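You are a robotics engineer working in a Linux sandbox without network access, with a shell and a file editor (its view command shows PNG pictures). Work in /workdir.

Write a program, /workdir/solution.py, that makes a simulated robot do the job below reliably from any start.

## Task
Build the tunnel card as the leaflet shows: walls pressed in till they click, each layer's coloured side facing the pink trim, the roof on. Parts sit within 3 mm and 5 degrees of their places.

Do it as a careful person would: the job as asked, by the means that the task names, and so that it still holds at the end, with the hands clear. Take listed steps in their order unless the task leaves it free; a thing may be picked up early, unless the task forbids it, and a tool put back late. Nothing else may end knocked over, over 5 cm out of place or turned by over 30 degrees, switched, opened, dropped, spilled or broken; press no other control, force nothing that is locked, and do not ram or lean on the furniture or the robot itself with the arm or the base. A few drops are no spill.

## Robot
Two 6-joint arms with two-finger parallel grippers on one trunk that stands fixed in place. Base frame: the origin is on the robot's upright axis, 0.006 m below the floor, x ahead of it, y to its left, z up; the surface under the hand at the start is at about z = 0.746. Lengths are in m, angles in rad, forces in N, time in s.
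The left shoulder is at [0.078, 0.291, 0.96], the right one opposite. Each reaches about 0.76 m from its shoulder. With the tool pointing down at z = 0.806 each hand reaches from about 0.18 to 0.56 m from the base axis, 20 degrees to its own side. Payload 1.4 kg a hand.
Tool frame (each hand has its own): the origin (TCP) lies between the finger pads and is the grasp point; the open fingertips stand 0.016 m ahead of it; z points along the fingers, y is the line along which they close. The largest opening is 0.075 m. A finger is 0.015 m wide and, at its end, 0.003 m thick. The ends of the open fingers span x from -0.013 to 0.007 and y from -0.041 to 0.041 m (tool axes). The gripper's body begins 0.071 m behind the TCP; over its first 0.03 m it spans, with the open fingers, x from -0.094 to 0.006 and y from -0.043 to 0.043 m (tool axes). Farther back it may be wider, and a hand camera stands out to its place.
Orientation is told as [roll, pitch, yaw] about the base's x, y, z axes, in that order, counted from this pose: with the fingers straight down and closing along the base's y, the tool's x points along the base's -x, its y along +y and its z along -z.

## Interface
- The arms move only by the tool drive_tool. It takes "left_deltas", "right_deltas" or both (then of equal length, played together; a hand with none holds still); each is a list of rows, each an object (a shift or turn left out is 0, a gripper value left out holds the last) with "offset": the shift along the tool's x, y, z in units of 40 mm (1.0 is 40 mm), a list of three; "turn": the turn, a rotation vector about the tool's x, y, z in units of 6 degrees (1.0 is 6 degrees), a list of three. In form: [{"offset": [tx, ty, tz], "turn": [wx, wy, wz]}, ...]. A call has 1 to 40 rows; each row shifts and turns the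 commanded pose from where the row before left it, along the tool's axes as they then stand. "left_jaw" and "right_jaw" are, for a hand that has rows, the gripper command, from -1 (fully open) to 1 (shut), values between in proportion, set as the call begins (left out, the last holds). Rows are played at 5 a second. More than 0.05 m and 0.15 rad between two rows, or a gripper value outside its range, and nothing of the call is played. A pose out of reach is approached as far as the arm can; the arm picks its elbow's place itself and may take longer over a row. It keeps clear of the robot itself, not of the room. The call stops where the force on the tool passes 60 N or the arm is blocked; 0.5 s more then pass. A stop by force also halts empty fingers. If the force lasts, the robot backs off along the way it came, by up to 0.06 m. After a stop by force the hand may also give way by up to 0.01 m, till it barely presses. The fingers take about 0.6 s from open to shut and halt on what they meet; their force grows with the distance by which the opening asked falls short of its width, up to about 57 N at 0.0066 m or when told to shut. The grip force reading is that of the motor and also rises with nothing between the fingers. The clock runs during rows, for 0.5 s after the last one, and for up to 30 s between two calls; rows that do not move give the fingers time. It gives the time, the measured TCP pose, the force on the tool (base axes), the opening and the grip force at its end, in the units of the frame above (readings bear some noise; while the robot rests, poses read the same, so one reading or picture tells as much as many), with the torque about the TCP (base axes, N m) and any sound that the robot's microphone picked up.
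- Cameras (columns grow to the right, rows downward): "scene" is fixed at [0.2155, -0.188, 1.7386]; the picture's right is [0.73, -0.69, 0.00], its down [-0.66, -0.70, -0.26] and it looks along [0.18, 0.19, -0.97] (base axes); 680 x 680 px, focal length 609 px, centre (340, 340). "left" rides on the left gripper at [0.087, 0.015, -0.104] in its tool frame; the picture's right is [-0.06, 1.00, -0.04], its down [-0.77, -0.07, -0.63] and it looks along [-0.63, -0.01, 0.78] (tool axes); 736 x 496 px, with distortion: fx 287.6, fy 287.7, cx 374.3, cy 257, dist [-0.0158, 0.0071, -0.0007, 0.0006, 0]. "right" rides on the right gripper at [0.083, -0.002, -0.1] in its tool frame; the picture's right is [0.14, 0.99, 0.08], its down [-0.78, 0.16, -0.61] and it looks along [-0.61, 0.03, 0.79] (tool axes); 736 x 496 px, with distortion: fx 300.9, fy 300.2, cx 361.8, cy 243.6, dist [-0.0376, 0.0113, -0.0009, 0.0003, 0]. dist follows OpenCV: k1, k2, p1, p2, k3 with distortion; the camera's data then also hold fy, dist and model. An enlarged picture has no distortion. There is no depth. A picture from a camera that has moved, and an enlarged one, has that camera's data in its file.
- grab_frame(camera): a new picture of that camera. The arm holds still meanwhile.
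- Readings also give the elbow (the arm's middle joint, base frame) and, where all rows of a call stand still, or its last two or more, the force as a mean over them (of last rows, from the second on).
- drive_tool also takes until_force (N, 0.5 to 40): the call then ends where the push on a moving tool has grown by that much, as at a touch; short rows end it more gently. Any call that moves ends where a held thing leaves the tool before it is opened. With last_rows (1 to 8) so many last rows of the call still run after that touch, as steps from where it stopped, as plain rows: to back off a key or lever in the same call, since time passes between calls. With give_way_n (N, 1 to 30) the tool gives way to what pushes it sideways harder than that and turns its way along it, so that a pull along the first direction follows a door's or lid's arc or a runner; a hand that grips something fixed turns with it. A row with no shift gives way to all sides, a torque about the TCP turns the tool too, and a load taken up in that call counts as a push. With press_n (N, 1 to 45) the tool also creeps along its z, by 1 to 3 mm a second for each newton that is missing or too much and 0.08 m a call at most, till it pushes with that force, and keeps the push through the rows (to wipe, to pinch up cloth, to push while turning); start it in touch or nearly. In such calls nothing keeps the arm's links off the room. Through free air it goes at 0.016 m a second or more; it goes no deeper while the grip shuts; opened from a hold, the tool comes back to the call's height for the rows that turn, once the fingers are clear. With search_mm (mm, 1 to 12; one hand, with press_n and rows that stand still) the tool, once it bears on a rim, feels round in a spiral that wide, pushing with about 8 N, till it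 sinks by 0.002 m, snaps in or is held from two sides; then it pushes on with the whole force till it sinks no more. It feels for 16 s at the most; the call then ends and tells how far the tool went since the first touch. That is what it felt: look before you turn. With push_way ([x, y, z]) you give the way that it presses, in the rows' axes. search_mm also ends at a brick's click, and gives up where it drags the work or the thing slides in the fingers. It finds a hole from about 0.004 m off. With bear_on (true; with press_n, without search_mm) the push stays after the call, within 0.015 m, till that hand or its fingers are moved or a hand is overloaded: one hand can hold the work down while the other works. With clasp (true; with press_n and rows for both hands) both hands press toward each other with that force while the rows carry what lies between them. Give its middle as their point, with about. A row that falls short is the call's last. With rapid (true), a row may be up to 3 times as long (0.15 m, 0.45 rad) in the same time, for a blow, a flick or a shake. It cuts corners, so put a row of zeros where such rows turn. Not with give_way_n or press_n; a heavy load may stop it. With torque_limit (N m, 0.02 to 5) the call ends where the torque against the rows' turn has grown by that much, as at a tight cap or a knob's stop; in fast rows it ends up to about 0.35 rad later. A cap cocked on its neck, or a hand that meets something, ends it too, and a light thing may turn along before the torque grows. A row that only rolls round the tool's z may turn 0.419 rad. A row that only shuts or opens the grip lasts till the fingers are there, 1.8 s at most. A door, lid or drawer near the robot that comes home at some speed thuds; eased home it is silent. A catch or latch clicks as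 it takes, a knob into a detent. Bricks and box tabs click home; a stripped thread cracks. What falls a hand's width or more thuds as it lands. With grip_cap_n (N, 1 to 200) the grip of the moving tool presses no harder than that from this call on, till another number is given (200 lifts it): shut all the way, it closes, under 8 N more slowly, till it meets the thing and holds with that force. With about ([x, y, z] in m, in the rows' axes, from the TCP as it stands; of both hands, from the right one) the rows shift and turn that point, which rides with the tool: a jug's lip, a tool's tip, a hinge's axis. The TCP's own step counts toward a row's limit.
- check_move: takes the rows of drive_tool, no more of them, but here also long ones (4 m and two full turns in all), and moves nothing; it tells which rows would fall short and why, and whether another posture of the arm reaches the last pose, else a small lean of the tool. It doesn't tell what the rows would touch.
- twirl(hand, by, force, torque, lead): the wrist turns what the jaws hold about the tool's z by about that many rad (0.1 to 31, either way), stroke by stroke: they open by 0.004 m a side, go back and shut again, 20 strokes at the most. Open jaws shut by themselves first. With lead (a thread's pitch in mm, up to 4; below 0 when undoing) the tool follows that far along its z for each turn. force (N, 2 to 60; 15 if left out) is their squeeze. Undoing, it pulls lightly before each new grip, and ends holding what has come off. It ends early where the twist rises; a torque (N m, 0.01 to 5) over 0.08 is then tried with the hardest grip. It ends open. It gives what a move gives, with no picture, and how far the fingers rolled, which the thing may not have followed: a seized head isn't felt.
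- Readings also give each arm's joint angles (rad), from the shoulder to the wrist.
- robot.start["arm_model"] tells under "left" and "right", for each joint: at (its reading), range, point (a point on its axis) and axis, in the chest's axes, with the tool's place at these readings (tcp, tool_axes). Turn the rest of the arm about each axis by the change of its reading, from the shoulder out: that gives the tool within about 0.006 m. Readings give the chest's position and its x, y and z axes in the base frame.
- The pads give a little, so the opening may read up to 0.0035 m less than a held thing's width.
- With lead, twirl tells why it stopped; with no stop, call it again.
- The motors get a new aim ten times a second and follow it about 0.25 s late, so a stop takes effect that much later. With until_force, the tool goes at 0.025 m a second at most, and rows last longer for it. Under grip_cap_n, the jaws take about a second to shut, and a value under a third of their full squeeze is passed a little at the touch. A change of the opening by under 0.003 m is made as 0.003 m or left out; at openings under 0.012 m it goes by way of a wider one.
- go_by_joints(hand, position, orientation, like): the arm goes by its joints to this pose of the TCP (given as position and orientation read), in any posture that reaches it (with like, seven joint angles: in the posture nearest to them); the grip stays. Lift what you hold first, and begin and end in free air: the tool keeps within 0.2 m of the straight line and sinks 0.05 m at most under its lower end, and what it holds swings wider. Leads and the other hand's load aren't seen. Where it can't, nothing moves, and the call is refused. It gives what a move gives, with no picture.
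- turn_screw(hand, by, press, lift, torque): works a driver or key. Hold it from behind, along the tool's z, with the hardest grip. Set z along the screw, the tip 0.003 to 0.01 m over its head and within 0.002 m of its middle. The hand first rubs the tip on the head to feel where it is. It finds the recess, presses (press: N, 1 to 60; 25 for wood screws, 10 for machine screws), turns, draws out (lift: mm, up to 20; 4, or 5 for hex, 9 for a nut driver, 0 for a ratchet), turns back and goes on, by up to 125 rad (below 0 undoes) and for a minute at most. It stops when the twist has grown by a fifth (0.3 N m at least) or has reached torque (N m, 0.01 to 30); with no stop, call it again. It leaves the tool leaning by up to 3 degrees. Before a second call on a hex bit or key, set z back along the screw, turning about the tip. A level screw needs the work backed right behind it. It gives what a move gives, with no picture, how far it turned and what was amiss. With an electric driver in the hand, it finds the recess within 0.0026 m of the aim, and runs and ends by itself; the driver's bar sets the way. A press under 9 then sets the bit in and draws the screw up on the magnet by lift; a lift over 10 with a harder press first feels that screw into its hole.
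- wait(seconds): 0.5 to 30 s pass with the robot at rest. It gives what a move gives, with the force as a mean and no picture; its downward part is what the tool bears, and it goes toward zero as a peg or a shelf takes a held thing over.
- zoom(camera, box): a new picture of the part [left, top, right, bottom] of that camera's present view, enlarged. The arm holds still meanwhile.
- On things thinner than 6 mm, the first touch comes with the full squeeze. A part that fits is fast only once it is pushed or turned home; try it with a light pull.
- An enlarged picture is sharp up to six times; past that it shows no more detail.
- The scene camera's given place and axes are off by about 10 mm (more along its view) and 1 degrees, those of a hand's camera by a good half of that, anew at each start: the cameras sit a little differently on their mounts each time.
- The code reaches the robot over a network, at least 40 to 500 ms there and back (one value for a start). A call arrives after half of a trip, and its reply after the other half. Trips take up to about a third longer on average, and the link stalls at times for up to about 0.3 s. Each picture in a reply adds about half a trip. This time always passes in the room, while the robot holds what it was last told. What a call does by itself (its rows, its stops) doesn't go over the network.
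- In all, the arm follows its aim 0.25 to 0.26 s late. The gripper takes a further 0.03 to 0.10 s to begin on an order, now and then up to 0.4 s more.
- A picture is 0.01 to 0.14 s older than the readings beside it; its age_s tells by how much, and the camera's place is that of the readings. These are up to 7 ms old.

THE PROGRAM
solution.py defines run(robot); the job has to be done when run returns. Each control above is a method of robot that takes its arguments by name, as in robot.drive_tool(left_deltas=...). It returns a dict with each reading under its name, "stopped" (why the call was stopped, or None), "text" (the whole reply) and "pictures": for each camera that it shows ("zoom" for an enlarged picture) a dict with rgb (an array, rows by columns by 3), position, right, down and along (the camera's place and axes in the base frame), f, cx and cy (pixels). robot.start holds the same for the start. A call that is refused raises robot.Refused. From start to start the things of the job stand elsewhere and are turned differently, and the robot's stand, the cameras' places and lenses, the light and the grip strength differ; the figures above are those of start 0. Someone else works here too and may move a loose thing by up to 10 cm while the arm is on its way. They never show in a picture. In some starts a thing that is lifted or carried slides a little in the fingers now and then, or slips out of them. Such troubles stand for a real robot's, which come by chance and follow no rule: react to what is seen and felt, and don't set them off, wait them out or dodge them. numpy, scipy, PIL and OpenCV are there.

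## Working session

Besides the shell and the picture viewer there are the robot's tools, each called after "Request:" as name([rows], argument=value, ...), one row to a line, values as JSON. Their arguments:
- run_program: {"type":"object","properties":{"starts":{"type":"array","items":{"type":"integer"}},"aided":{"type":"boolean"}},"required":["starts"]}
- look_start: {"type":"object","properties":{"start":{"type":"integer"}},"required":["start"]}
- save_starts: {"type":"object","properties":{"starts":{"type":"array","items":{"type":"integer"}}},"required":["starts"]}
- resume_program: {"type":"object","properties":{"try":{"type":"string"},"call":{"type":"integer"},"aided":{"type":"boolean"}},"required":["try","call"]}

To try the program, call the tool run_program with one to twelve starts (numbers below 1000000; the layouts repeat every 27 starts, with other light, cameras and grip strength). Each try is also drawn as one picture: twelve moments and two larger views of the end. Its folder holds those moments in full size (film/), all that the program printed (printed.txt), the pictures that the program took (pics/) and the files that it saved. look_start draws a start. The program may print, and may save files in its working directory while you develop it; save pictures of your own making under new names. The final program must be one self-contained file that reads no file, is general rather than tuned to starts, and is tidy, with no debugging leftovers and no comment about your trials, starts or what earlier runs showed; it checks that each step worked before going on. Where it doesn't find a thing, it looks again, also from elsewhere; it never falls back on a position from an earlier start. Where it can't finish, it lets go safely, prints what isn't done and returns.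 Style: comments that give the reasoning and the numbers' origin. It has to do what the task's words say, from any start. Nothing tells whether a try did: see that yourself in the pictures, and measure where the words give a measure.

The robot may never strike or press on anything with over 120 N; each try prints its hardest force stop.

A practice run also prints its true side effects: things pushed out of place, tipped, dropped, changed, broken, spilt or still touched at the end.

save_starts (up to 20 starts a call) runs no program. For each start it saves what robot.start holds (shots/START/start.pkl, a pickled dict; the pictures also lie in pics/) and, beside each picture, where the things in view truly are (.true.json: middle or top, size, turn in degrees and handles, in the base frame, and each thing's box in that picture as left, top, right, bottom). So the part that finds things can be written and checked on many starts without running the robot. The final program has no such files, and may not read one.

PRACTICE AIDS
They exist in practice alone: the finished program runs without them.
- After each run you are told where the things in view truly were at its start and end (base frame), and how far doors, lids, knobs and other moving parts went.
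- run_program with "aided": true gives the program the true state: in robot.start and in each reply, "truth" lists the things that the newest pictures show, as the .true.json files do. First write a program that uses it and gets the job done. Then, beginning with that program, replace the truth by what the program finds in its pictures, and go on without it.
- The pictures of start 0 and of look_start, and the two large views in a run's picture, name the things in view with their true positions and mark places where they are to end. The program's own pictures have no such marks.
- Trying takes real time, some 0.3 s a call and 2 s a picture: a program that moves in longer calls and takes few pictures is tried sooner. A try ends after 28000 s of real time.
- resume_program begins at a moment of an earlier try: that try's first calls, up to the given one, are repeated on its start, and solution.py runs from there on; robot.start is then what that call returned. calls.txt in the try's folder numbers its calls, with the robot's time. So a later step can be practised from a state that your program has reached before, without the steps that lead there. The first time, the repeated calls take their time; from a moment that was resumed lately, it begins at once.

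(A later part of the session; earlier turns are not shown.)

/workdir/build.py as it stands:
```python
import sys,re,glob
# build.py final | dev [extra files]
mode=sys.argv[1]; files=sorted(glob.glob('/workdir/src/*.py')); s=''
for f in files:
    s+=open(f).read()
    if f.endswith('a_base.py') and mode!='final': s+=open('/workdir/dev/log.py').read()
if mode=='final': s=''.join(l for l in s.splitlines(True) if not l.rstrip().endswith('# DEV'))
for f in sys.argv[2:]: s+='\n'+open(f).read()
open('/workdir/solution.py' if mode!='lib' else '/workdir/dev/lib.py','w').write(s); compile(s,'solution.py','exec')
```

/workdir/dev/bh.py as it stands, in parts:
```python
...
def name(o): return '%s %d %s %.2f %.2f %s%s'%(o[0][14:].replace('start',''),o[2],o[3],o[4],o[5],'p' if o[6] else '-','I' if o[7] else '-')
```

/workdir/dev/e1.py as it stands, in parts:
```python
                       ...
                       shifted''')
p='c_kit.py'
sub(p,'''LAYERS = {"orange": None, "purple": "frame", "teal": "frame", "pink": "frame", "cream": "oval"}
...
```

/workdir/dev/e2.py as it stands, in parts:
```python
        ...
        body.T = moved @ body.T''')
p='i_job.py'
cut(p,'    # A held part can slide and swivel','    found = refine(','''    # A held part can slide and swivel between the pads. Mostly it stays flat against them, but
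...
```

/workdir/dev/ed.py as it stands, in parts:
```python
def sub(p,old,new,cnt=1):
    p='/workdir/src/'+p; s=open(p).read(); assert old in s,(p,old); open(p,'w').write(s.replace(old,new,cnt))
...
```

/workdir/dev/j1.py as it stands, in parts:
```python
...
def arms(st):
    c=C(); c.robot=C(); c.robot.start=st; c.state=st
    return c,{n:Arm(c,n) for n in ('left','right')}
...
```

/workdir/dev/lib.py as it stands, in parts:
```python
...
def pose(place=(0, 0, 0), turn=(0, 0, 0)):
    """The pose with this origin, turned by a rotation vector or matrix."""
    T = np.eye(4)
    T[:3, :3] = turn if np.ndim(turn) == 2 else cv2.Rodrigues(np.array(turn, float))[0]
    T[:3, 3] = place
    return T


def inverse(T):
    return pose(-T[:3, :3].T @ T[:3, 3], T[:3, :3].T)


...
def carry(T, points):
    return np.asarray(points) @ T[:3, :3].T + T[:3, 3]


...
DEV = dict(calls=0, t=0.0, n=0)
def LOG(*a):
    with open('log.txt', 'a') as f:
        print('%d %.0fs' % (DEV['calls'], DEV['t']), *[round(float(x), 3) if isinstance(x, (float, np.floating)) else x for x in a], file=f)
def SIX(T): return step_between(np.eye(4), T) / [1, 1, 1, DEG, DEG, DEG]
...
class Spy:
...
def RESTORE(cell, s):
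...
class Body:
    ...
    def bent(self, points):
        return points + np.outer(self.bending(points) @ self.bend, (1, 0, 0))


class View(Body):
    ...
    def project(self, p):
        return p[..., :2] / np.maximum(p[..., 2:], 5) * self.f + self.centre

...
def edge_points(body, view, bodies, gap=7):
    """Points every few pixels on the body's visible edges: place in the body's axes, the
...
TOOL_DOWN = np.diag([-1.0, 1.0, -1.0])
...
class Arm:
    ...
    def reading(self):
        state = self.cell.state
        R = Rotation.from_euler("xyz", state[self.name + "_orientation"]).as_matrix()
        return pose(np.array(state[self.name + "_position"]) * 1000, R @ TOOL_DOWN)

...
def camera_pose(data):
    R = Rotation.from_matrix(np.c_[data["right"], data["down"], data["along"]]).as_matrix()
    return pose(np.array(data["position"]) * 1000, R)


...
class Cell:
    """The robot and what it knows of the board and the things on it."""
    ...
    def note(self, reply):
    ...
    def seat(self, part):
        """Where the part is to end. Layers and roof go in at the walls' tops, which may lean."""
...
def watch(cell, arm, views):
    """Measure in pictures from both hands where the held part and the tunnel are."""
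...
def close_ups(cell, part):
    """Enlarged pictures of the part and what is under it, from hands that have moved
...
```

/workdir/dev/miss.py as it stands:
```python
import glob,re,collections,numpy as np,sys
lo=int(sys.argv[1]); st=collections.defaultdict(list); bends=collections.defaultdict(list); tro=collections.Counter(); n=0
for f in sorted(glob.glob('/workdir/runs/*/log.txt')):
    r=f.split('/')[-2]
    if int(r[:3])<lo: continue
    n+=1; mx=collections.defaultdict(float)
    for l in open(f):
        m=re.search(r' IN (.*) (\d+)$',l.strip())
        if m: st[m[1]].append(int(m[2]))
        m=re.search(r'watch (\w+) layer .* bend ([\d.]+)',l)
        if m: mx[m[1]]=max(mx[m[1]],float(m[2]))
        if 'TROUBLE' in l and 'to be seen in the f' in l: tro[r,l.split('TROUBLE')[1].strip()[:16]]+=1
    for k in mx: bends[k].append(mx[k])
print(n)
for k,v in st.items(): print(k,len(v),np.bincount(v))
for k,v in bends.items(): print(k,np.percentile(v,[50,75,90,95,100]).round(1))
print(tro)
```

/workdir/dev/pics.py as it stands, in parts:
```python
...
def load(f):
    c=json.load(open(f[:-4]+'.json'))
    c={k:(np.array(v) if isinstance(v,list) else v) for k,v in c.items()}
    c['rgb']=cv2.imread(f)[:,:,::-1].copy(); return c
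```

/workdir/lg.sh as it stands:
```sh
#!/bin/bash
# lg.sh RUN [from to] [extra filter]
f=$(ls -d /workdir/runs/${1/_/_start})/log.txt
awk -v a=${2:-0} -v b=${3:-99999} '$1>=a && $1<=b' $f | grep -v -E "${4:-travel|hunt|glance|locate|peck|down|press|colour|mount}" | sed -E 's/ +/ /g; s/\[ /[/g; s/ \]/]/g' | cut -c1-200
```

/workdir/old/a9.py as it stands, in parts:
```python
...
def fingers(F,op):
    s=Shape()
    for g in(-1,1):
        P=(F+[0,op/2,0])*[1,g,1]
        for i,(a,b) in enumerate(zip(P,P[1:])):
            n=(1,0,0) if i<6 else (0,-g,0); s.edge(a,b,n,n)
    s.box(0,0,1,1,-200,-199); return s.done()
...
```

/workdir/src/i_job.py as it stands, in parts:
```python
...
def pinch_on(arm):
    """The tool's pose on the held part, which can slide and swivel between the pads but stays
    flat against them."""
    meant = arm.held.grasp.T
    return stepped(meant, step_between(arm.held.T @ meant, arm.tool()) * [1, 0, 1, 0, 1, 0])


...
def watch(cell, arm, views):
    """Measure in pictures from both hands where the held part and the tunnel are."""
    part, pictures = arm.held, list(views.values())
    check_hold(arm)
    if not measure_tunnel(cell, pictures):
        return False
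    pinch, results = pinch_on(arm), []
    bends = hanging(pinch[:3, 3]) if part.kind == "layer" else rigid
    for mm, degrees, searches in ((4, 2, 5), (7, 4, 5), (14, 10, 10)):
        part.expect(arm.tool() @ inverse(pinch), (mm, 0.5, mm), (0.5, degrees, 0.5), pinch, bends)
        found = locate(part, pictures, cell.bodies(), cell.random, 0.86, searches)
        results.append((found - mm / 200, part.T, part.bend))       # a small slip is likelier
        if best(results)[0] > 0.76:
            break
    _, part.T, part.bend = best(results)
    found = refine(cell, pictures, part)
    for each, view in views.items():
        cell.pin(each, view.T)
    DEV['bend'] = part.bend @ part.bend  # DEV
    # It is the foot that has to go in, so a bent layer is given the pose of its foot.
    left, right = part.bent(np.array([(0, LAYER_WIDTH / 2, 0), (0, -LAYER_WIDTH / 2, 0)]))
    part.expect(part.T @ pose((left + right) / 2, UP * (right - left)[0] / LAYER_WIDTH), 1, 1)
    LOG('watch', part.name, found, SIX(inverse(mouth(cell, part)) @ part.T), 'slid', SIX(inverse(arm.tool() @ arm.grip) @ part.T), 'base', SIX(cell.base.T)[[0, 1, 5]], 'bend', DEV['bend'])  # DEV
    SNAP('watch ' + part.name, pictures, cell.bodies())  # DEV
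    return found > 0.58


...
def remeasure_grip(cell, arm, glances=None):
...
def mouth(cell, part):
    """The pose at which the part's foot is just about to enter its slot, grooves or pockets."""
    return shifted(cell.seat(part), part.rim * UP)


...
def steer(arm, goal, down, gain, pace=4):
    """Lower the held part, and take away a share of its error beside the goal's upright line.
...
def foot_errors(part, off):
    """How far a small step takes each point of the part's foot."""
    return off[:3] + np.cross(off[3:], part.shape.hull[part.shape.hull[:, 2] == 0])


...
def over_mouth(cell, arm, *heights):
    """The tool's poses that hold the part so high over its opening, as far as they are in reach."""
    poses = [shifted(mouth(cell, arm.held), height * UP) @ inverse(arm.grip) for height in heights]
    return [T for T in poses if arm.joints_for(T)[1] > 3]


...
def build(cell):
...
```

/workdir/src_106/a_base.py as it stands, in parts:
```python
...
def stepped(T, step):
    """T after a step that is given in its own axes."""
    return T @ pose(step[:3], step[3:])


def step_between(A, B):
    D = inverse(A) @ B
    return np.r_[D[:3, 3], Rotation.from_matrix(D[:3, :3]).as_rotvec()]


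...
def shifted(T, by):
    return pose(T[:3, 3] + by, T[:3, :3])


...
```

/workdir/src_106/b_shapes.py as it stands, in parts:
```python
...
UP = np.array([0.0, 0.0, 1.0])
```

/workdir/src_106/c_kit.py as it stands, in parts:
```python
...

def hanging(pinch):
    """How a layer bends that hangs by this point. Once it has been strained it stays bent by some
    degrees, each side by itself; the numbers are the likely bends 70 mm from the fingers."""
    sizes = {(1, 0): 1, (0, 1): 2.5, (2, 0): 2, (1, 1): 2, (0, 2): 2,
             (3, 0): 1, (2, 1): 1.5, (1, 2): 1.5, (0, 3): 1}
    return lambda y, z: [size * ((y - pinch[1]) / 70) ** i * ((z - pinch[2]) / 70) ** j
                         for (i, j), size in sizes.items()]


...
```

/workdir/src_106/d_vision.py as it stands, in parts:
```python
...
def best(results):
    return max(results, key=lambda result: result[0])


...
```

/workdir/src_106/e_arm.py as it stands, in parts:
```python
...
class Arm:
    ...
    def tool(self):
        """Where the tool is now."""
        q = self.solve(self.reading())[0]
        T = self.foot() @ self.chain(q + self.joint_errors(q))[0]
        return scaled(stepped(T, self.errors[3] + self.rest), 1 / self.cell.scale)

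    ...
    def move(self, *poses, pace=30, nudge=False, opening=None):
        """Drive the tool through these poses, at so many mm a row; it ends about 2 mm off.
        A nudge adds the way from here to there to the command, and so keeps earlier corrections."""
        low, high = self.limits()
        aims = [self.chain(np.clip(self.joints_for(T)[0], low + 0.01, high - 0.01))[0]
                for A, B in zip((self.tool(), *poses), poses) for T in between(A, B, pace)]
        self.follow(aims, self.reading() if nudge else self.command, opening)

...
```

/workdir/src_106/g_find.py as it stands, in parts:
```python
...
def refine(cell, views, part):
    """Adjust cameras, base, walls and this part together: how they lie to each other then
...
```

View /workdir/m.png

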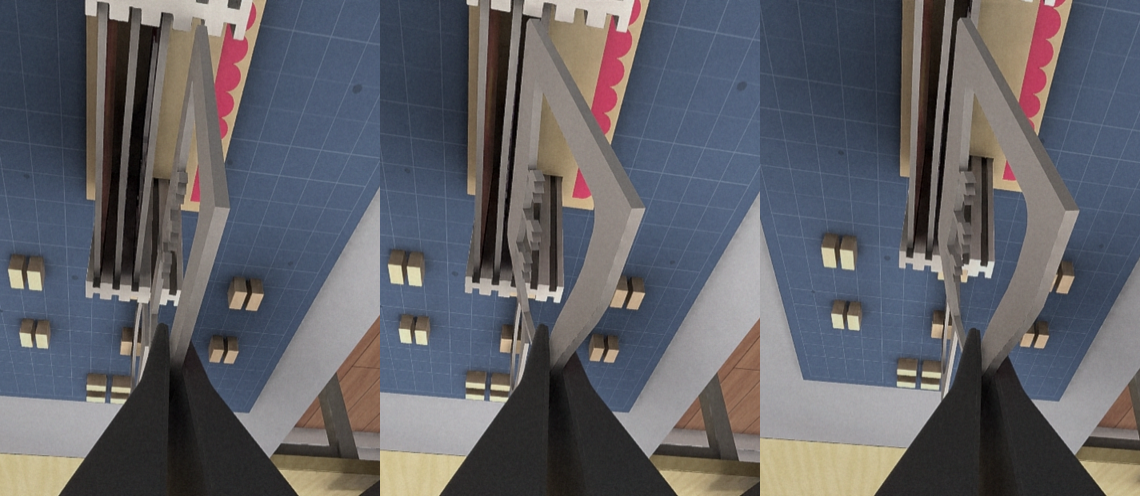

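Request:
run_program(starts=[199,178,124,151,10,37,11,12,13,15], aided=true)

```text
start 199: the program ran to its end; ended at 323 s after 224 calls; force stops 0; side effects: none; picture: runs/107_start199/film.png
truly, at the start (base frame, m): orange sky layer middle [0.403, -0.275, 0.792], turned -90.0 degrees; purple hill layer middle [0.56, 0.076, 0.785], turned -90.0 degrees; teal tree layer middle [0.399, 0.076, 0.788], turned -90.0 degrees; pink tulip layer middle [0.482, -0.275, 0.791], turned -90.0 degrees; cream window layer middle [0.476, 0.076, 0.793], turned -90.0 degrees; tunnel card roof middle [0.566, -0.302, 0.764], turned 90.0 degrees; white grooved wall middle [0.496, 0.166, 0.799], turned 98.0 degrees; white grooved wall middle [0.441, -0.39, 0.799], turned 90.0 degrees; beech feed block middle [0.453, 0.705, 0.77], turned -48.0 degrees; black hand wheel middle [0.551, 0.664, 0.787], turned -92.0 degrees; black bearing clamp middle [0.416, 0.762, 0.752], turned -87.0 degrees
truly, at the end (base frame, m): orange sky layer middle [0.404, -0.275, 0.792], turned -90.0 degrees; purple hill layer middle [0.497, -0.1, 0.796], turned -89.0 degrees; teal tree layer middle [0.399, 0.076, 0.788], turned -90.0 degrees; pink tulip layer middle [0.478, -0.099, 0.802], turned -89.0 degrees; cream window layer middle [0.476, 0.076, 0.793], turned -90.0 degrees; tunnel card roof middle [0.566, -0.302, 0.764], turned 90.0 degrees; white grooved wall middle [0.487, -0.041, 0.803], turned 90.0 degrees; white grooved wall middle [0.488, -0.158, 0.803], turned 90.0 degrees; tunnel card base middle [0.48, -0.1, 0.756], turned -89.0 degrees; blue project board middle [0.478, -0.099, 0.755], turned -90.0 degrees; tunnel card leaflet middle [0.761, -0.114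, 0.876], turned -86.0 degrees
ValueError('enough')

start 178: the program ran to its end; ended at 470 s after 288 calls; force stops 0; side effects: none; picture: runs/107_start178/film.png
truly, at the start (base frame, m): orange sky layer middle [0.435, -0.304, 0.802], turned -95.0 degrees; purple hill layer middle [0.631, 0.058, 0.794], turned -95.0 degrees; teal tree layer middle [0.459, 0.072, 0.797], turned -95.0 degrees; pink tulip layer middle [0.517, -0.31, 0.8], turned -95.0 degrees; cream window layer middle [0.541, 0.065, 0.802], turned -95.0 degrees; tunnel card roof middle [0.602, -0.372, 0.771], turned 105.0 degrees; white grooved wall middle [0.572, 0.186, 0.809], turned 85.0 degrees; white grooved wall middle [0.463, -0.43, 0.809], turned 85.0 degrees; tunnel card base middle [0.529, -0.123, 0.763], turned -95.0 degrees; blue project board middle [0.527, -0.123, 0.762], turned -95.0 degrees
truly, at the end (base frame, m): orange sky layer middle [0.415, -0.312, 0.802], turned -89.0 degrees; purple hill layer middle [0.507, -0.123, 0.806], turned -88.0 degrees; teal tree layer middle [0.4, 0.065, 0.797], turned -89.0 degrees; pink tulip layer middle [0.487, -0.124, 0.812], turned -88.0 degrees; cream window layer middle [0.481, 0.065, 0.802], turned -89.0 degrees; tunnel card roof middle [0.589, -0.362, 0.771], turned 111.0 degrees; white grooved wall middle [0.495, -0.061, 0.813], turned 91.0 degrees; white grooved wall middle [0.499, -0.186, 0.813], turned 92.0 degrees; tunnel card base middle [0.489, -0.124, 0.763], turned -88.0 degrees; blue project board middle [0.488, -0.122, 0.762], turned -89.0 degrees; tunnel card leaflet middle [0.799, -0.208, 0.882], turned -96.0 degrees
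ValueError('enough')

start 124: the program ran to its end; ended at 570 s after 336 calls; force stops 0; side effects: none; picture: runs/107_start124/film.png
truly, at the start (base frame, m): orange sky layer middle [0.435, -0.304, 0.802], turned -95.0 degrees; purple hill layer middle [0.631, 0.058, 0.794], turned -95.0 degrees; teal tree layer middle [0.459, 0.072, 0.797], turned -95.0 degrees; pink tulip layer middle [0.517, -0.31, 0.8], turned -95.0 degrees; cream window layer middle [0.541, 0.065, 0.802], turned -95.0 degrees; tunnel card roof middle [0.602, -0.372, 0.771], turned 105.0 degrees; white grooved wall middle [0.572, 0.187, 0.809], turned 85.0 degrees; white grooved wall middle [0.463, -0.43, 0.809], turned 85.0 degrees; beech feed block middle [0.492, 0.633, 0.776], turned -114.0 degrees
truly, at the end (base frame, m): orange sky layer middle [0.412, -0.314, 0.802], turned -88.0 degrees; purple hill layer middle [0.508, -0.122, 0.806], turned -87.0 degrees; teal tree layer middle [0.395, 0.063, 0.797], turned -88.0 degrees; pink tulip layer middle [0.489, -0.123, 0.812], turned -87.0 degrees; cream window layer middle [0.479, 0.064, 0.802], turned -88.0 degrees; tunnel card roof middle [0.588, -0.364, 0.771], turned 112.0 degrees; white grooved wall middle [0.495, -0.061, 0.813], turned 92.0 degrees; white grooved wall middle [0.501, -0.185, 0.813], turned 92.0 degrees; tunnel card base middle [0.49, -0.123, 0.763], turned -87.0 degrees; blue project board middle [0.486, -0.124, 0.762], turned -88.0 degrees; tunnel card leaflet middle [0.799, -0.208, 0.882], turned -96.0 degrees
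ValueError('enough')

start 151: the program ran to its end; ended at 661 s after 470 calls; force stops 0; side effects: none; picture: runs/107_start151/film.png
truly, at the start (base frame, m): orange sky layer middle [0.435, -0.304, 0.802], turned -95.0 degrees; purple hill layer middle [0.631, 0.058, 0.794], turned -95.0 degrees; teal tree layer middle [0.459, 0.072, 0.797], turned -95.0 degrees; pink tulip layer middle [0.517, -0.31, 0.8], turned -95.0 degrees; cream window layer middle [0.541, 0.065, 0.802], turned -95.0 degrees; tunnel card roof middle [0.602, -0.372, 0.771], turned 105.0 degrees; white grooved wall middle [0.572, 0.186, 0.809], turned 85.0 degrees; white grooved wall middle [0.463, -0.43, 0.809], turned 85.0 degrees; tunnel card base middle [0.529, -0.123, 0.763], turned -95.0 degrees; blue project board middle [0.527, -0.123, 0.762], turned -95.0 degrees
truly, at the end (base frame, m): orange sky layer middle [0.416, -0.312, 0.802], turned -89.0 degrees; purple hill layer middle [0.508, -0.118, 0.806], turned -91.0 degrees; teal tree layer middle [0.401, 0.064, 0.797], turned -89.0 degrees; pink tulip layer middle [0.488, -0.117, 0.812], turned -91.0 degrees; cream window layer middle [0.482, 0.065, 0.802], turned -89.0 degrees; tunnel card roof middle [0.589, -0.363, 0.771], turned 111.0 degrees; white grooved wall middle [0.5, -0.055, 0.813], turned 89.0 degrees; white grooved wall middle [0.497, -0.18, 0.813], turned 89.0 degrees; tunnel card base middle [0.49, -0.117, 0.763], turned -91.0 degrees; blue project board middle [0.489, -0.123, 0.762], turned -89.0 degrees; tunnel card leaflet middle [0.799, -0.208, 0.882], turned -96.0 degrees
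ValueError('enough')

start 10: the program ran to its end; ended at 445 s after 257 calls; force stops 0; side effects: none; picture: runs/107_start10/film.png
truly, at the start (base frame, m): orange sky layer middle [0.403, -0.275, 0.792], turned -90.0 degrees; purple hill layer middle [0.56, 0.076, 0.785], turned -90.0 degrees; teal tree layer middle [0.399, 0.076, 0.788], turned -90.0 degrees; pink tulip layer middle [0.482, -0.275, 0.791], turned -90.0 degrees; cream window layer middle [0.476, 0.076, 0.793], turned -90.0 degrees; tunnel card roof middle [0.565, -0.303, 0.764], turned 90.0 degrees; white grooved wall middle [0.496, 0.166, 0.799], turned 98.0 degrees; white grooved wall middle [0.441, -0.39, 0.799], turned 90.0 degrees; beech feed block middle [0.453, 0.705, 0.77], turned -48.0 degrees; black hand wheel middle [0.552, 0.663, 0.787], turned -92.0 degrees; black bearing clamp middle [0.417, 0.761, 0.752], turned -87.0 degrees; silver bearing block middle [0.417, 0.811, 0.763], turned -90.0 degrees
truly, at the end (base frame, m): orange sky layer middle [0.405, -0.275, 0.792], turned -90.0 degrees; purple hill layer middle [0.498, -0.106, 0.796], turned -89.0 degrees; teal tree layer middle [0.399, 0.076, 0.788], turned -90.0 degrees; pink tulip layer middle [0.479, -0.107, 0.802], turned -89.0 degrees; cream window layer middle [0.476, 0.076, 0.793], turned -90.0 degrees; tunnel card roof middle [0.565, -0.303, 0.764], turned 90.0 degrees; white grooved wall middle [0.487, -0.048, 0.803], turned 91.0 degrees; white grooved wall middle [0.489, -0.165, 0.803], turned 91.0 degrees; tunnel card base middle [0.481, -0.107, 0.756], turned -89.0 degrees; blue project board middle [0.478, -0.1, 0.755], turned -90.0 degrees; tunnel card leaflet middle [0.761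, -0.114, 0.876], turned -86.0 degrees
ValueError('enough')

start 37: the program ran to its end; ended at 364 s after 224 calls; force stops 0; side effects: none; picture: runs/107_start37/film.png
truly, at the start (base frame, m): orange sky layer middle [0.403, -0.275, 0.792], turned -90.0 degrees; purple hill layer middle [0.56, 0.076, 0.785], turned -90.0 degrees; teal tree layer middle [0.399, 0.076, 0.788], turned -90.0 degrees; pink tulip layer middle [0.482, -0.275, 0.791], turned -90.0 degrees; cream window layer middle [0.476, 0.076, 0.793], turned -90.0 degrees; tunnel card roof middle [0.566, -0.302, 0.764], turned 90.0 degrees; white grooved wall middle [0.496, 0.166, 0.799], turned 98.0 degrees; white grooved wall middle [0.441, -0.39, 0.799], turned 90.0 degrees; tunnel card base middle [0.479, -0.099, 0.756], turned -90.0 degrees; blue project board middle [0.478, -0.099, 0.755], turned -90.0 degrees
truly, at the end (base frame, m): orange sky layer middle [0.404, -0.275, 0.792], turned -90.0 degrees; purple hill layer middle [0.494, -0.099, 0.796], turned -91.0 degrees; teal tree layer middle [0.399, 0.076, 0.788], turned -90.0 degrees; pink tulip layer middle [0.476, -0.099, 0.802], turned -91.0 degrees; cream window layer middle [0.476, 0.076, 0.793], turned -90.0 degrees; tunnel card roof middle [0.566, -0.302, 0.764], turned 90.0 degrees; white grooved wall middle [0.486, -0.041, 0.803], turned 89.0 degrees; white grooved wall middle [0.484, -0.158, 0.803], turned 89.0 degrees; tunnel card base middle [0.478, -0.099, 0.756], turned -91.0 degrees; blue project board middle [0.478, -0.099, 0.755], turned -90.0 degrees; tunnel card leaflet middle [0.761, -0.114, 0.876], turned -86.0 degrees
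ValueError('enough')

start 11: the program ran to its end; ended at 297 s after 213 calls; force stops 0; side effects: none; picture: runs/107_start11/film.png
truly, at the start (base frame, m): orange sky layer middle [0.395, -0.132, 0.791], turned -89.0 degrees; purple hill layer middle [0.556, 0.245, 0.784], turned -89.0 degrees; teal tree layer middle [0.384, 0.242, 0.786], turned -89.0 degrees; pink tulip layer middle [0.478, -0.13, 0.79], turned -89.0 degrees; cream window layer middle [0.469, 0.243, 0.792], turned -89.0 degrees; tunnel card roof middle [0.574, -0.179, 0.76], turned -68.0 degrees; white grooved wall middle [0.486, 0.366, 0.798], turned 91.0 degrees; white grooved wall middle [0.436, -0.254, 0.798], turned 91.0 degrees; tunnel card base middle [0.472, 0.056, 0.753], turned -89.0 degrees; blue project board middle [0.47, 0.056, 0.752], turned -89.0 degrees
truly, at the end (base frame, m): orange sky layer middle [0.395, -0.132, 0.791], turned -89.0 degrees; purple hill layer middle [0.489, 0.056, 0.795], turned -89.0 degrees; teal tree layer middle [0.384, 0.242, 0.786], turned -89.0 degrees; pink tulip layer middle [0.469, 0.056, 0.801], turned -89.0 degrees; cream window layer middle [0.469, 0.243, 0.792], turned -89.0 degrees; tunnel card roof middle [0.574, -0.179, 0.76], turned -68.0 degrees; white grooved wall middle [0.478, 0.118, 0.802], turned 91.0 degrees; white grooved wall middle [0.48, -0.006, 0.802], turned 91.0 degrees; tunnel card base middle [0.471, 0.055, 0.753], turned -89.0 degrees; blue project board middle [0.47, 0.056, 0.752], turned -89.0 degrees; tunnel card leaflet middle [0.748, 0.033, 0.871], turned -88.0 degrees
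ValueError('enough')

start 12: the program ran to its end; ended at 370 s after 263 calls; force stops 0; side effects: none; picture: runs/107_start12/film.png
truly, at the start (base frame, m): orange sky layer middle [0.361, -0.2, 0.791], turned -96.0 degrees; purple hill layer middle [0.561, 0.148, 0.784], turned -96.0 degrees; teal tree layer middle [0.393, 0.165, 0.786], turned -96.0 degrees; pink tulip layer middle [0.444, -0.208, 0.79], turned -96.0 degrees; cream window layer middle [0.473, 0.157, 0.792], turned -95.0 degrees; tunnel card roof middle [0.537, -0.25, 0.761], turned 73.0 degrees; white grooved wall middle [0.506, 0.274, 0.798], turned 84.0 degrees; white grooved wall middle [0.373, -0.322, 0.798], turned 83.0 degrees; tunnel card base middle [0.459, -0.026, 0.754], turned -96.0 degrees; blue project board middle [0.457, -0.025, 0.753], turned -96.0 degrees; tunnel card leaflet middle [0.74, -0.075, 0.873], turned -96.0 degrees
truly, at the end (base frame, m): orange sky layer middle [0.361, -0.2, 0.791], turned -96.0 degrees; purple hill layer middle [0.476, -0.027, 0.795], turned -95.0 degrees; teal tree layer middle [0.393, 0.165, 0.786], turned -96.0 degrees; pink tulip layer middle [0.458, -0.026, 0.801], turned -95.0 degrees; cream window layer middle [0.473, 0.157, 0.792], turned -95.0 degrees; tunnel card roof middle [0.537, -0.25, 0.761], turned 73.0 degrees; white grooved wall middle [0.472, 0.034, 0.802], turned 85.0 degrees; white grooved wall middle [0.461, -0.087, 0.802], turned 85.0 degrees; tunnel card base middle [0.459, -0.026, 0.754], turned -95.0 degrees; blue project board middle [0.457, -0.025, 0.753], turned -96.0 degrees; tunnel card leaflet middle [0.74, -0.075, 0.873], turned -96.0 degrees
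ValueError('enough')

start 13: the program ran to its end; ended at 393 s after 282 calls; force stops 0; side effects: none; picture: runs/107_start13/film.png
truly, at the start (base frame, m): orange sky layer middle [0.307, -0.314, 0.8], turned -94.0 degrees; purple hill layer middle [0.5, 0.045, 0.793], turned -94.0 degrees; teal tree layer middle [0.329, 0.057, 0.795], turned -94.0 degrees; pink tulip layer middle [0.39, -0.32, 0.799], turned -94.0 degrees; cream window layer middle [0.412, 0.051, 0.801], turned -94.0 degrees; tunnel card roof middle [0.459, -0.375, 0.769], turned 69.0 degrees; white grooved wall middle [0.44, 0.171, 0.807], turned 86.0 degrees; white grooved wall middle [0.342, -0.412, 0.807], turned 82.0 degrees; tunnel card base middle [0.4, -0.135, 0.762], turned -94.0 degrees; blue project board middle [0.399, -0.134, 0.761], turned -94.0 degrees; tunnel card leaflet middle [0.693, -0.119, 0.881], turned -93.0 degrees
truly, at the end (base frame, m): orange sky layer middle [0.307, -0.314, 0.8], turned -94.0 degrees; purple hill layer middle [0.416, -0.137, 0.804], turned -96.0 degrees; teal tree layer middle [0.329, 0.057, 0.795], turned -94.0 degrees; pink tulip layer middle [0.396, -0.135, 0.81], turned -96.0 degrees; cream window layer middle [0.412, 0.051, 0.801], turned -94.0 degrees; tunnel card roof middle [0.459, -0.375, 0.769], turned 69.0 degrees; white grooved wall middle [0.413, -0.074, 0.811], turned 84.0 degrees; white grooved wall middle [0.399, -0.197, 0.811], turned 84.0 degrees; tunnel card base middle [0.398, -0.135, 0.762], turned -96.0 degrees; blue project board middle [0.399, -0.134, 0.761], turned -94.0 degrees; tunnel card leaflet middle [0.693, -0.119, 0.881], turned -93.0 degrees
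ValueError('enough')

start 15: the program ran to its end; ended at 538 s after 318 calls; force stops 0; side effects: none; picture: runs/107_start15/film.png
truly, at the start (base frame, m): orange sky layer middle [0.388, -0.24, 0.782], turned -85.0 degrees; purple hill layer middle [0.514, 0.127, 0.775], turned -85.0 degrees; teal tree layer middle [0.352, 0.112, 0.777], turned -85.0 degrees; pink tulip layer middle [0.468, -0.232, 0.781], turned -85.0 degrees; cream window layer middle [0.429, 0.119, 0.782], turned -85.0 degrees; tunnel card roof middle [0.554, -0.252, 0.753], turned -85.0 degrees; white grooved wall middle [0.438, 0.236, 0.789], turned 95.0 degrees; white grooved wall middle [0.438, -0.352, 0.789], turned 95.0 degrees; beech feed block middle [0.315, 0.664, 0.759], turned -24.0 degrees; black hand wheel middle [0.45, 0.708, 0.776], turned -84.0 degrees; black bearing clamp middle [0.306, 0.795, 0.741], turned -81.0 degrees; silver bearing block middle [0.301, 0.844, 0.752], turned -84.0 degrees; parts rest middle [0.441, 0.802, 0.744], turned -85.0 degrees
truly, at the end (base frame, m): orange sky layer middle [0.388, -0.24, 0.782], turned -85.0 degrees; purple hill layer middle [0.471, -0.06, 0.786], turned -86.0 degrees; teal tree layer middle [0.352, 0.111, 0.777], turned -85.0 degrees; pink tulip layer middle [0.452, -0.062, 0.792], turned -86.0 degrees; cream window layer middle [0.429, 0.118, 0.782], turned -85.0 degrees; tunnel card roof middle [0.554, -0.252, 0.753], turned -85.0 degrees; white grooved wall middle [0.457, -0.003, 0.793], turned 94.0 degrees; white grooved wall middle [0.465, -0.12, 0.793], turned 94.0 degrees; tunnel card base middle [0.454, -0.062, 0.746], turned -86.0 degrees; blue project board middle [0.447, -0.057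, 0.745], turned -85.0 degrees; tunnel card leaflet middle [0.729, 0.017, 0.865], turned -85.0 degrees
ValueError('enough')
```

```bash
cd /workdir && cp final_106.py solution.py && python3 dev/miss.py 107 | tail -8; head -30 dev/fall.py; cat runs/106_start199/pics/382_zoom.json | cut -c1-600; ./lg.sh 107_199 1 9999 | grep -E "pink" | cut -c1-170 | head -8
```

```text
10
left wall 10 [7 2 1]
right wall 10 [8 2]
purple layer 10 [4 3 1 2]
pink layer 10 [4 5 0 0 0 0 0 0 0 0 1]
purple [ 0.5  2.3  6.2 18.6 31. ]
pink [ 1.7  7.7 15.  20.5 26.1]
Counter()
from fake import *
lib.LOG=lambda *a: print('  ',*a,flush=True) if a[0] in('plan','TROUBLE') else None
def P(c,axis,tilt,yaw):
    T=turned(pose(turn=np.eye(3)[axis]*tilt*DEG),yaw*DEG*UP); return shifted(T,np.array(c)-carry(T,52.5*UP))
for n,w,T in [(5,1,P((1.4,-112,52.6),0,0,0)),(7,1,P((5.6,-107.7,21.8),0,85,0)),(8,1,P((-58,-180,52.6),0,0,0)),(9,0,P((10,93,51.7),0,-47,25)),(10,0,P((-77.7,92.6,25),1,-90,4)),(11,0,P((10,109,21.5),0,-85,0)),(12,0,P((78.5,62.4,31.6),1,98,0)),(17,1,P((-32.7,-368.7,12.9),0,104,0))][int(sys.argv[1])::2]:
    rb,cell=make(n); lib.survey(cell); part=cell.parts[w]
    if w: cell.parts[0].T=cell.seat(cell.parts[0]); cell.parts[0].placed=True
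    if n==7: cell.parts[5].T[1,3]-=54
    if n==11: cell.parts[6].T[1,3]+=44
    part.T=T; part.setbacks=1; t=time.time(); print(n)
    try: lib.install(cell,part); print('   ok %.0fs'%(time.time()-t))
    except Exception as e: print('   FAIL %.0fs'%(time.time()-t),repr(e),' '.join(f.name for f in traceback.extract_tb(e.__traceback__)))
{"position": [0.485, -0.1915, 1.0163], "right": [-0.9818, -0.1486, -0.118], "down": [-0.182, 0.561, 0.8075], "along": [-0.0538, 0.8144, -0.5779], "f": 470.0, "cx": 342.6, "cy": 366.9, "age_s": 0.036}
144 225s plan pink layer 3.775 right (0 0 87|t18 to90)
154 252s watch pink layer 0.897 [3.52 0.53 26.86 0.22 -0.24 0.59] slid [-0.21 2.34 0.07 0.13 -0.04 0.16] base [0.7 -0.15 0.65] bend 0.1
158 255s watch pink layer 0.915 [-2.08 -1.76 2.72 -0.31 0.95 -0.11] slid [0.19 -0.2 -0.1 -0.12 0.02 -0.05] base [0.81 -0.15 0.65] bend 0.098
158 255s MISS pink layer
173 270s watch pink layer 0.367 [11.21 3.27 -8.66 2.87 -0.2 -0.35] slid [13.12 3.6 -2.91 2.91 -0.32 -0.28] base [0.76 -0.1 0.63] bend 13.745
178 277s watch pink layer 0.935 [0.08 0.8 8.04 0.1 -0.09 -0.] slid [-0.23 0.25 -0.03 0.05 0.05 0.04] base [0.81 0.07 0.67] bend 0.248
178 277s MISS pink layer
188 286s watch pink layer 0.936 [-0.16 -0.07 -7.55 -0.03 0.09 -0.04] slid [1.7 -0.14 0.02 -0.06 -0.14 0.25] base [0.84 0.04 0.66] bend 0.63
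```

```bash
cd /workdir && python3 build.py lib && cat > dev/bent.py <<'EOF'
import sys,pickle,json,glob,time,types,cv2,numpy as np
import lib
from lib import *
def loads(p):
    f=open(p,'rb')
    while True:
        try: yield pickle.load(f)
        except EOFError: return
D='/workdir/runs/106_start199/pics/'
def pic(n):
    d=json.load(open(D+n+'.json')); d['rgb']=cv2.imread(D+n+'.png')[...,::-1].copy(); d['src']=n; return d
st=dict(loads('/workdir/runs/107_start199/states.pkl'))[158]
calls={c[0]:c[3] for c in loads('/workdir/runs/107_start199/calls.pkl')}
start=pickle.load(open(sorted(glob.glob('/workdir/shots/*/start.pkl'))[0],'rb'))
rb=types.SimpleNamespace(start=start)
# given mounts from the same start's dev run
mount={}
for side in('left','right'):
    f=sorted(glob.glob('/workdir/runs/107_start199/pics/*_%s.json'%side))[0]; r=calls[1]
    R=Rotation.from_euler('xyz',r[side+'_orientation']).as_matrix()
    mount[side]=inverse(pose(np.array(r[side+'_position'])*1000,R@TOOL_DOWN))@camera_pose(json.load(open(f)))
lib.LOG=lambda *a: print('  ',*a,flush=True) if a[0]=='watch' else None
lib.SNAP=lambda *a:None
def setup(l,r):
    cell=Cell(rb); RESTORE(cell,pickle.loads(pickle.dumps(st))); cell.state=dict(calls[158])
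    for p in cell.parts:
        if p.name[:4] in('oran','teal'): p.T=cell.seat(p); p.placed=True
    pics={'left':pic(l),'right':pic(r)}
    for s in pics:
        T=camera_pose(pics[s])@inverse(mount[s]); cell.state[s+'_position']=T[:3,3]/1000; cell.state[s+'_orientation']=Rotation.from_matrix(T[:3,:3]@TOOL_DOWN).as_euler('xyz')
    cell.note(cell.state)
    rb.zoom=lambda camera,box:{'pictures':{'zoom':pics[camera]}}
    return cell
out=[]
for l,r in [(365,366),(381,382),(391,392),(399,400),(408,409),(416,417)]:
    cell=setup('%d_zoom'%l,'%d_zoom'%r); arm=cell.arms[1]; part=arm.held; t=time.time()
    views=close_ups(cell,part); keep={}
    _ref=lib.refine
    def ref(*a):
        f=_ref(*a); keep['p']=[carry(part.T,part.bent(edge_points(part,v,[],gap=5)[0])) for v in views.values()]; return f
    lib.refine=ref; print(l,lib.watch(cell,arm,views),'%.1fs'%(time.time()-t)); lib.refine=_ref
    row=[]
    for v,p in zip(views.values(),keep['p']):
        im=np.uint8(v.rgb[...,::-1]).copy()
        for u in v.project(carry(inverse(v.T),p)): cv2.circle(im,(int(u[0]+.5),int(u[1]+.5)),1,(0,255,0),-1)
        row.append(im[:,220:540])
    out.append(np.hstack(row))
cv2.imwrite('/workdir/m.png',np.hstack(out[1:3]))
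EOF
cd dev && OMP_NUM_THREADS=1 python3 bent.py 2>&1 | sed -E 's/ +/ /g' | cut -c1-190
```

```text
Traceback (most recent call last):
 File "/workdir/dev/bent.py", line 20, in <module>
 R=Rotation.from_euler('xyz',r[side+'_orientation']).as_matrix()
 ~^^^^^^^^^^^^^^^^^^^^^
KeyError: 'left_orientation'
```

```bash
cd /workdir/dev && python3 - <<'EOF'
s=open('bent.py').read()
s=s.replace("""    f=sorted(glob.glob('/workdir/runs/107_start199/pics/*_%s.json'%side))[0]; r=calls[1]
""","""    full=list(loads('/workdir/runs/107_start199/calls.pkl')); k=[c[0] for c in full if c[1]=='grab_frame' and c[2]['camera']==side][-1]
    r=[c[3] for c in full if c[0]<k and c[1]=='drive_tool'][-1]; f=sorted(glob.glob('/workdir/runs/107_start199/pics/*_%s.json'%side))[-1]
""").replace("dict(calls[158])","dict(calls[155])").replace("lib.LOG=lambda","print([SIX(m) for m in mount.values()])\nlib.LOG=lambda")
open('bent.py','w').write(s)
EOF
OMP_NUM_THREADS=1 python3 bent.py 2>&1 | sed -E 's/ +/ /g' | cut -c1-190
```

```text
[array([ 77.9 , 0.95, -99.34, -27.43, -34.59, 96.61]), array([ 76.7 , -12.89, -101.99, -31.12, -25.13, 79.19])]
 watch pink layer 0.9055303378620199 [ 0.18 -1.46 6.53 -0.29 0.48 -0.43] slid [ 0.12 -0.94 -0.21 0.33 0.04 -0.09] base [ 0.52 -0.84 0.22] bend 0.08242688869918567
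365 True 12.5s
 watch pink layer 0.41814316350053116 [12.02 1.45 5.51 -0.47 -0.26 2.59] slid [12.08 -0.03 -2.27 -0.2 -0.04 2.55] base [ 0.46 -0.98 0.16] bend 18.709315528235802
381 False 5.2s
 watch pink layer 0.3647408234035022 [15.51 -4.74 24.46 0.11 -0.4 2.71] slid [15.42 -4.82 -0.04 0.13 -0.51 2.82] base [ 0.52 -1.55 0.18] bend 28.937752908641283
391 False 4.2s
 watch pink layer 0.4230222814132963 [13.71 -3.5 28.26 0.87 -0.82 5.75] slid [12.92 -3.38 0.23 0.74 -0.72 5.56] base [ 0.51 -1.36 0.14] bend 24.35483708482502
399 False 4.3s
 watch pink layer 0.43188760115970243 [15.01 -4.23 25.69 0.1 -0.39 3.54] slid [15.53 -4.16 -1.13 0.06 -0.48 3.37] base [ 0.48 -1.4 0.17] bend 27.257839305894894
408 False 4.4s
 watch pink layer 0.47116281794773257 [16.62 -2.41 27.25 0.14 -0.41 2.12] slid [16.8 -2.66 -0.72 0.09 -0.42 1.92] base [ 0.47 -1.4 0.11] bend 29.362485242623222
416 False 4.3s
```

```bash
cd /workdir && cat > dev/e.py <<'EOF'
from ed import *
sub('c_kit.py','def hanging(pinch):','def hanging(pinch, times):')
sub('c_kit.py','''the numbers are the likely bends 70 mm from the fingers."""''','''the numbers are the likely bends 70 mm from the fingers, and
    after a buckle they can be several times as large."""''')
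sub('c_kit.py','[size * ((y - pinch','[times * size * ((y - pinch')
sub('i_job.py','''    bends = hanging(pinch[:3, 3]) if part.kind == "layer" else rigid
    for mm, degrees, searches in ((4, 2, 5), (7, 4, 5), (14, 10, 10)):
''','''    for mm, degrees, times, searches in ((4, 2, 1, 5), (7, 4, 1, 5), (14, 10, 1, 10), (2, 1, 4, 10)):
        bends = hanging(pinch[:3, 3], times) if part.kind == "layer" else rigid
''')
sub('i_job.py','''        results.append((found - mm / 200, part.T, part.bend))       # a small slip is likelier
''','''        # A small slip or bend is likelier than a large one.
        results.append((found - mm / 200 - (times - 1) / 50, part.T, part.bend, bends))
''')
sub('i_job.py','''    _, part.T, part.bend = best(results)
    found = refine(cell, pictures, part)''','''    _, part.T, part.bend, part.bends = best(results)
    found = refine(cell, pictures, part)''')
EOF
(cd dev && python3 e.py) && python3 build.py lib && cd dev && OMP_NUM_THREADS=1 python3 bent.py 2>&1 | sed -E 's/ +/ /g' | cut -c1-190
```

```text
[array([ 77.9 , 0.95, -99.34, -27.43, -34.59, 96.61]), array([ 76.7 , -12.89, -101.99, -31.12, -25.13, 79.19])]
 watch pink layer 0.90805642420134 [ 0.18 -1.46 6.52 -0.3 0.49 -0.43] slid [ 0.12 -0.94 -0.22 0.33 0.04 -0.09] base [ 0.52 -0.83 0.22] bend 0.08509406047301359
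365 True 14.1s
 watch pink layer 0.6053723820777717 [12.14 -0.77 5.95 -0.58 -0.02 3.81] slid [12.17 -2.27 -1.85 -0.3 0.16 3.77] base [ 0.53 -1.04 0.18] bend 8.042480562704725
381 True 7.3s
 watch pink layer 0.4907736837203503 [17.62 -3.92 24.31 -0.12 -0.19 0.42] slid [17.6 -3.99 -0.25 -0.08 -0.25 0.56] base [ 0.42 -1.55 0.16] bend 3.9524596004004424
391 False 6.3s
 watch pink layer 0.41235149511098057 [13.3 -2.82 28.19 0.7 -0.83 5.69] slid [12.5 -2.7 0.15 0.59 -0.73 5.49] base [ 0.52 -1.34 0.14] bend 24.73994336179216
399 False 6.0s
 watch pink layer 0.5342434287825041 [12.76 0.18 25.6 0.14 -0.13 5.9 ] slid [13.24 0.09 -1.26 0.11 -0.21 5.7 ] base [ 0.47 -1.37 0.16] bend 14.130480789611958
408 False 6.3s
 watch pink layer 0.5235044253051475 [12.72 -0.49 26.7 -0.09 -0.1 3.94] slid [12.5 -1.78 -1.36 -0.09 -0.19 3.45] base [ 0.62 -1.29 0.13] bend 4.453649177508703
416 False 6.2s
```

View /workdir/m.png

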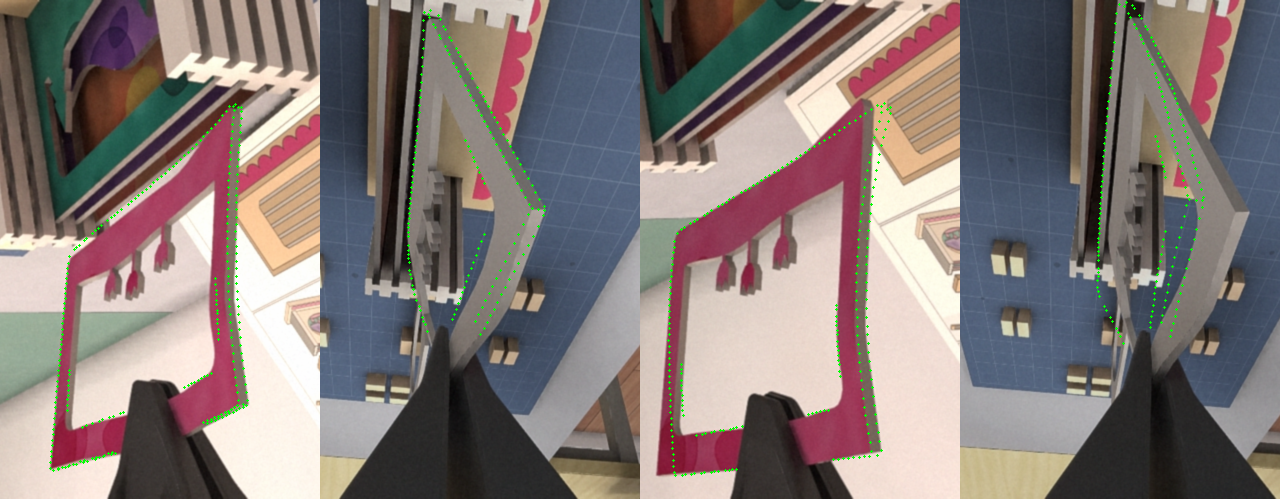

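```bash
cd /workdir && cp src_106/*.py src/ && ./lg.sh 107_151 1 9999 | grep -E "watch pink" | cut -c1-150 | sed -E 's/watch pink layer//; s/slid.*base/base/' | head -24; cat > dev/xdepth.py <<'EOF'
# practice only: land flimsy layers on the rim at several depths and log what stays of the bend
_thread = thread
def thread(cell, arm):
    part = arm.held
    if part.kind == 'layer':
        r = np.random.default_rng(1)
        for k in range(24):
            d = (3, 6, 9)[k // 8]
            arm.move(over_mouth(cell, arm, 7)[0], pace=5, nudge=True); remeasure_grip(cell, arm)
            goal = stepped(mouth(cell, part), (r.choice([-1, 1]) * r.uniform(1.2, 1.8), 0, 0, 0, 0, r.normal() * 0.012))
            off = steer(arm, goal, 3, 0.8)
            while off[2] > -d + 0.5: off = steer(arm, goal, 1.6 if off[2] > 2 - d else 0.8, 0.7 if off[2] > 0.3 else 0.2)
            seen = watch(cell, arm, close_ups(cell, part)); b = DEV['bend']; e = foot_errors(part, step_between(mouth(cell, part), part.T))[:, 2].max()
            arm.move(shifted(arm.tool(), (d + 7) * UP), pace=5, nudge=True)
            ok = watch(cell, arm, close_ups(cell, part))
            LOG('DEPTH', d, off[2], 'seen', seen, b, e, 'after', ok, DEV['bend'], SIX(pinch_on(arm) @ inverse(arm.tool()) @ part.T)[0])
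            if not ok: break
        raise ValueError('enough')
    _thread(cell, arm)
_survey = survey
def survey(cell):
    _survey(cell)
    order = ['left wall', 'right wall', 'pink layer', 'purple layer', 'teal layer', 'orange layer', 'cream layer', 'roof']
    cell.parts.sort(key=lambda p: order.index(p.name))
def run(robot):
    cell = DEV['cell'] = Cell(Spy(robot))
    try: build(cell)
    except Exception as e: LOG(traceback.format_exc()); print(repr(e))
EOF
python3 build.py dev dev/xdepth.py
```

```text
236 388s  0.822 [-1.47 2.51 27.79 -0.13 0.14 0.24] base [0.68 -0.53 -0.52] bend 0.26
240 391s  0.902 [-1.67 0.1 5.57 -0.06 0.39 0.02] base [0.65 -0.6 -0.54] bend 0.188
257 407s  0.321 [13.06 -6.98 -2.43 -3.14 -0.43 -3.11] base [0.58 -0.38 -0.51] bend 7.067
262 414s  0.715 [6.2 -1.89 2.12 -0.23 0.18 0.46] base [0.7 -0.27 -0.5] bend 6.488
272 427s  0.311 [16.64 -0.84 -2.54 0.27 -0.6 0.26] base [0.63 -0.22 -0.54] bend 24.684
277 434s  0.657 [9.57 -2.72 9.69 -0.07 -0.56 -0.07] base [0.67 -0.22 -0.51] bend 26.1
294 453s  0.321 [-22.34 4.71 -6.14 1.43 1.05 1.05] base [0.45 0.78 -0.89] bend 5.256
299 460s  0.706 [-3.3 -1.29 6.09 0.05 0.61 0.18] base [0.46 0.88 -0.93] bend 19.021
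312 475s  0.337 [-1.99 11.95 -8.9 6.42 -0.08 -0.25] base [0.15 2.29 -1.29] bend 12.062
317 482s  0.683 [-2.99 1.56 4.84 0.53 0.1 0.49] base [0.23 2.41 -1.31] bend 12.031
334 501s  0.691 [1.09 -1.43 9.91 -0.45 -0.04 -0.18] base [0.16 3.43 -1.66] bend 10.584
348 517s  0.69 [-0.07 -0.62 8.08 -0.07 0.04 0.35] base [0.09 3.83 -1.74] bend 10.799
363 534s  0.345 [-8.96 18.96 -9.17 8.58 0.55 0.17] base [-0.15 4.59 -1.97] bend 3.45
368 540s  0.685 [0.06 0.11 7.28 -0.14 -0.03 -0.23] base [-0.08 4.56 -2.01] bend 9.491
384 559s  0.349 [-22.45 5.43 -7.89 2.33 0.45 -0.25] base [-0.09 4.77 -2.06] bend 8.737
389 565s  0.67 [0.13 -1.12 5.79 -0.25 -0.07 -0.5] base [-0.03 4.71 -2.05] bend 8.327
399 578s  0.338 [4.36 8.87 -8.06 2.7 -0.16 2.85] base [-0.14 5.29 -2.16] bend 13.421
404 584s  0.665 [0.49 0.21 5.36 0.2 -0.12 0.46] base [-0.08 5.39 -2.18] bend 7.449
418 601s  0.294 [9.55 8.66 -9.49 3.1 -0.37 0.24] base [-0.3 6.32 -2.43] bend 16.677
423 608s  0.722 [-4.19 2.02 7.34 -0.46 0.36 0.46] base [-0.24 6.44 -2.47] bend 6.974
433 620s  0.71 [0.55 0.06 -6.2 0.29 0.16 0.13] base [-0.22 6.59 -2.51] bend 4.82
```

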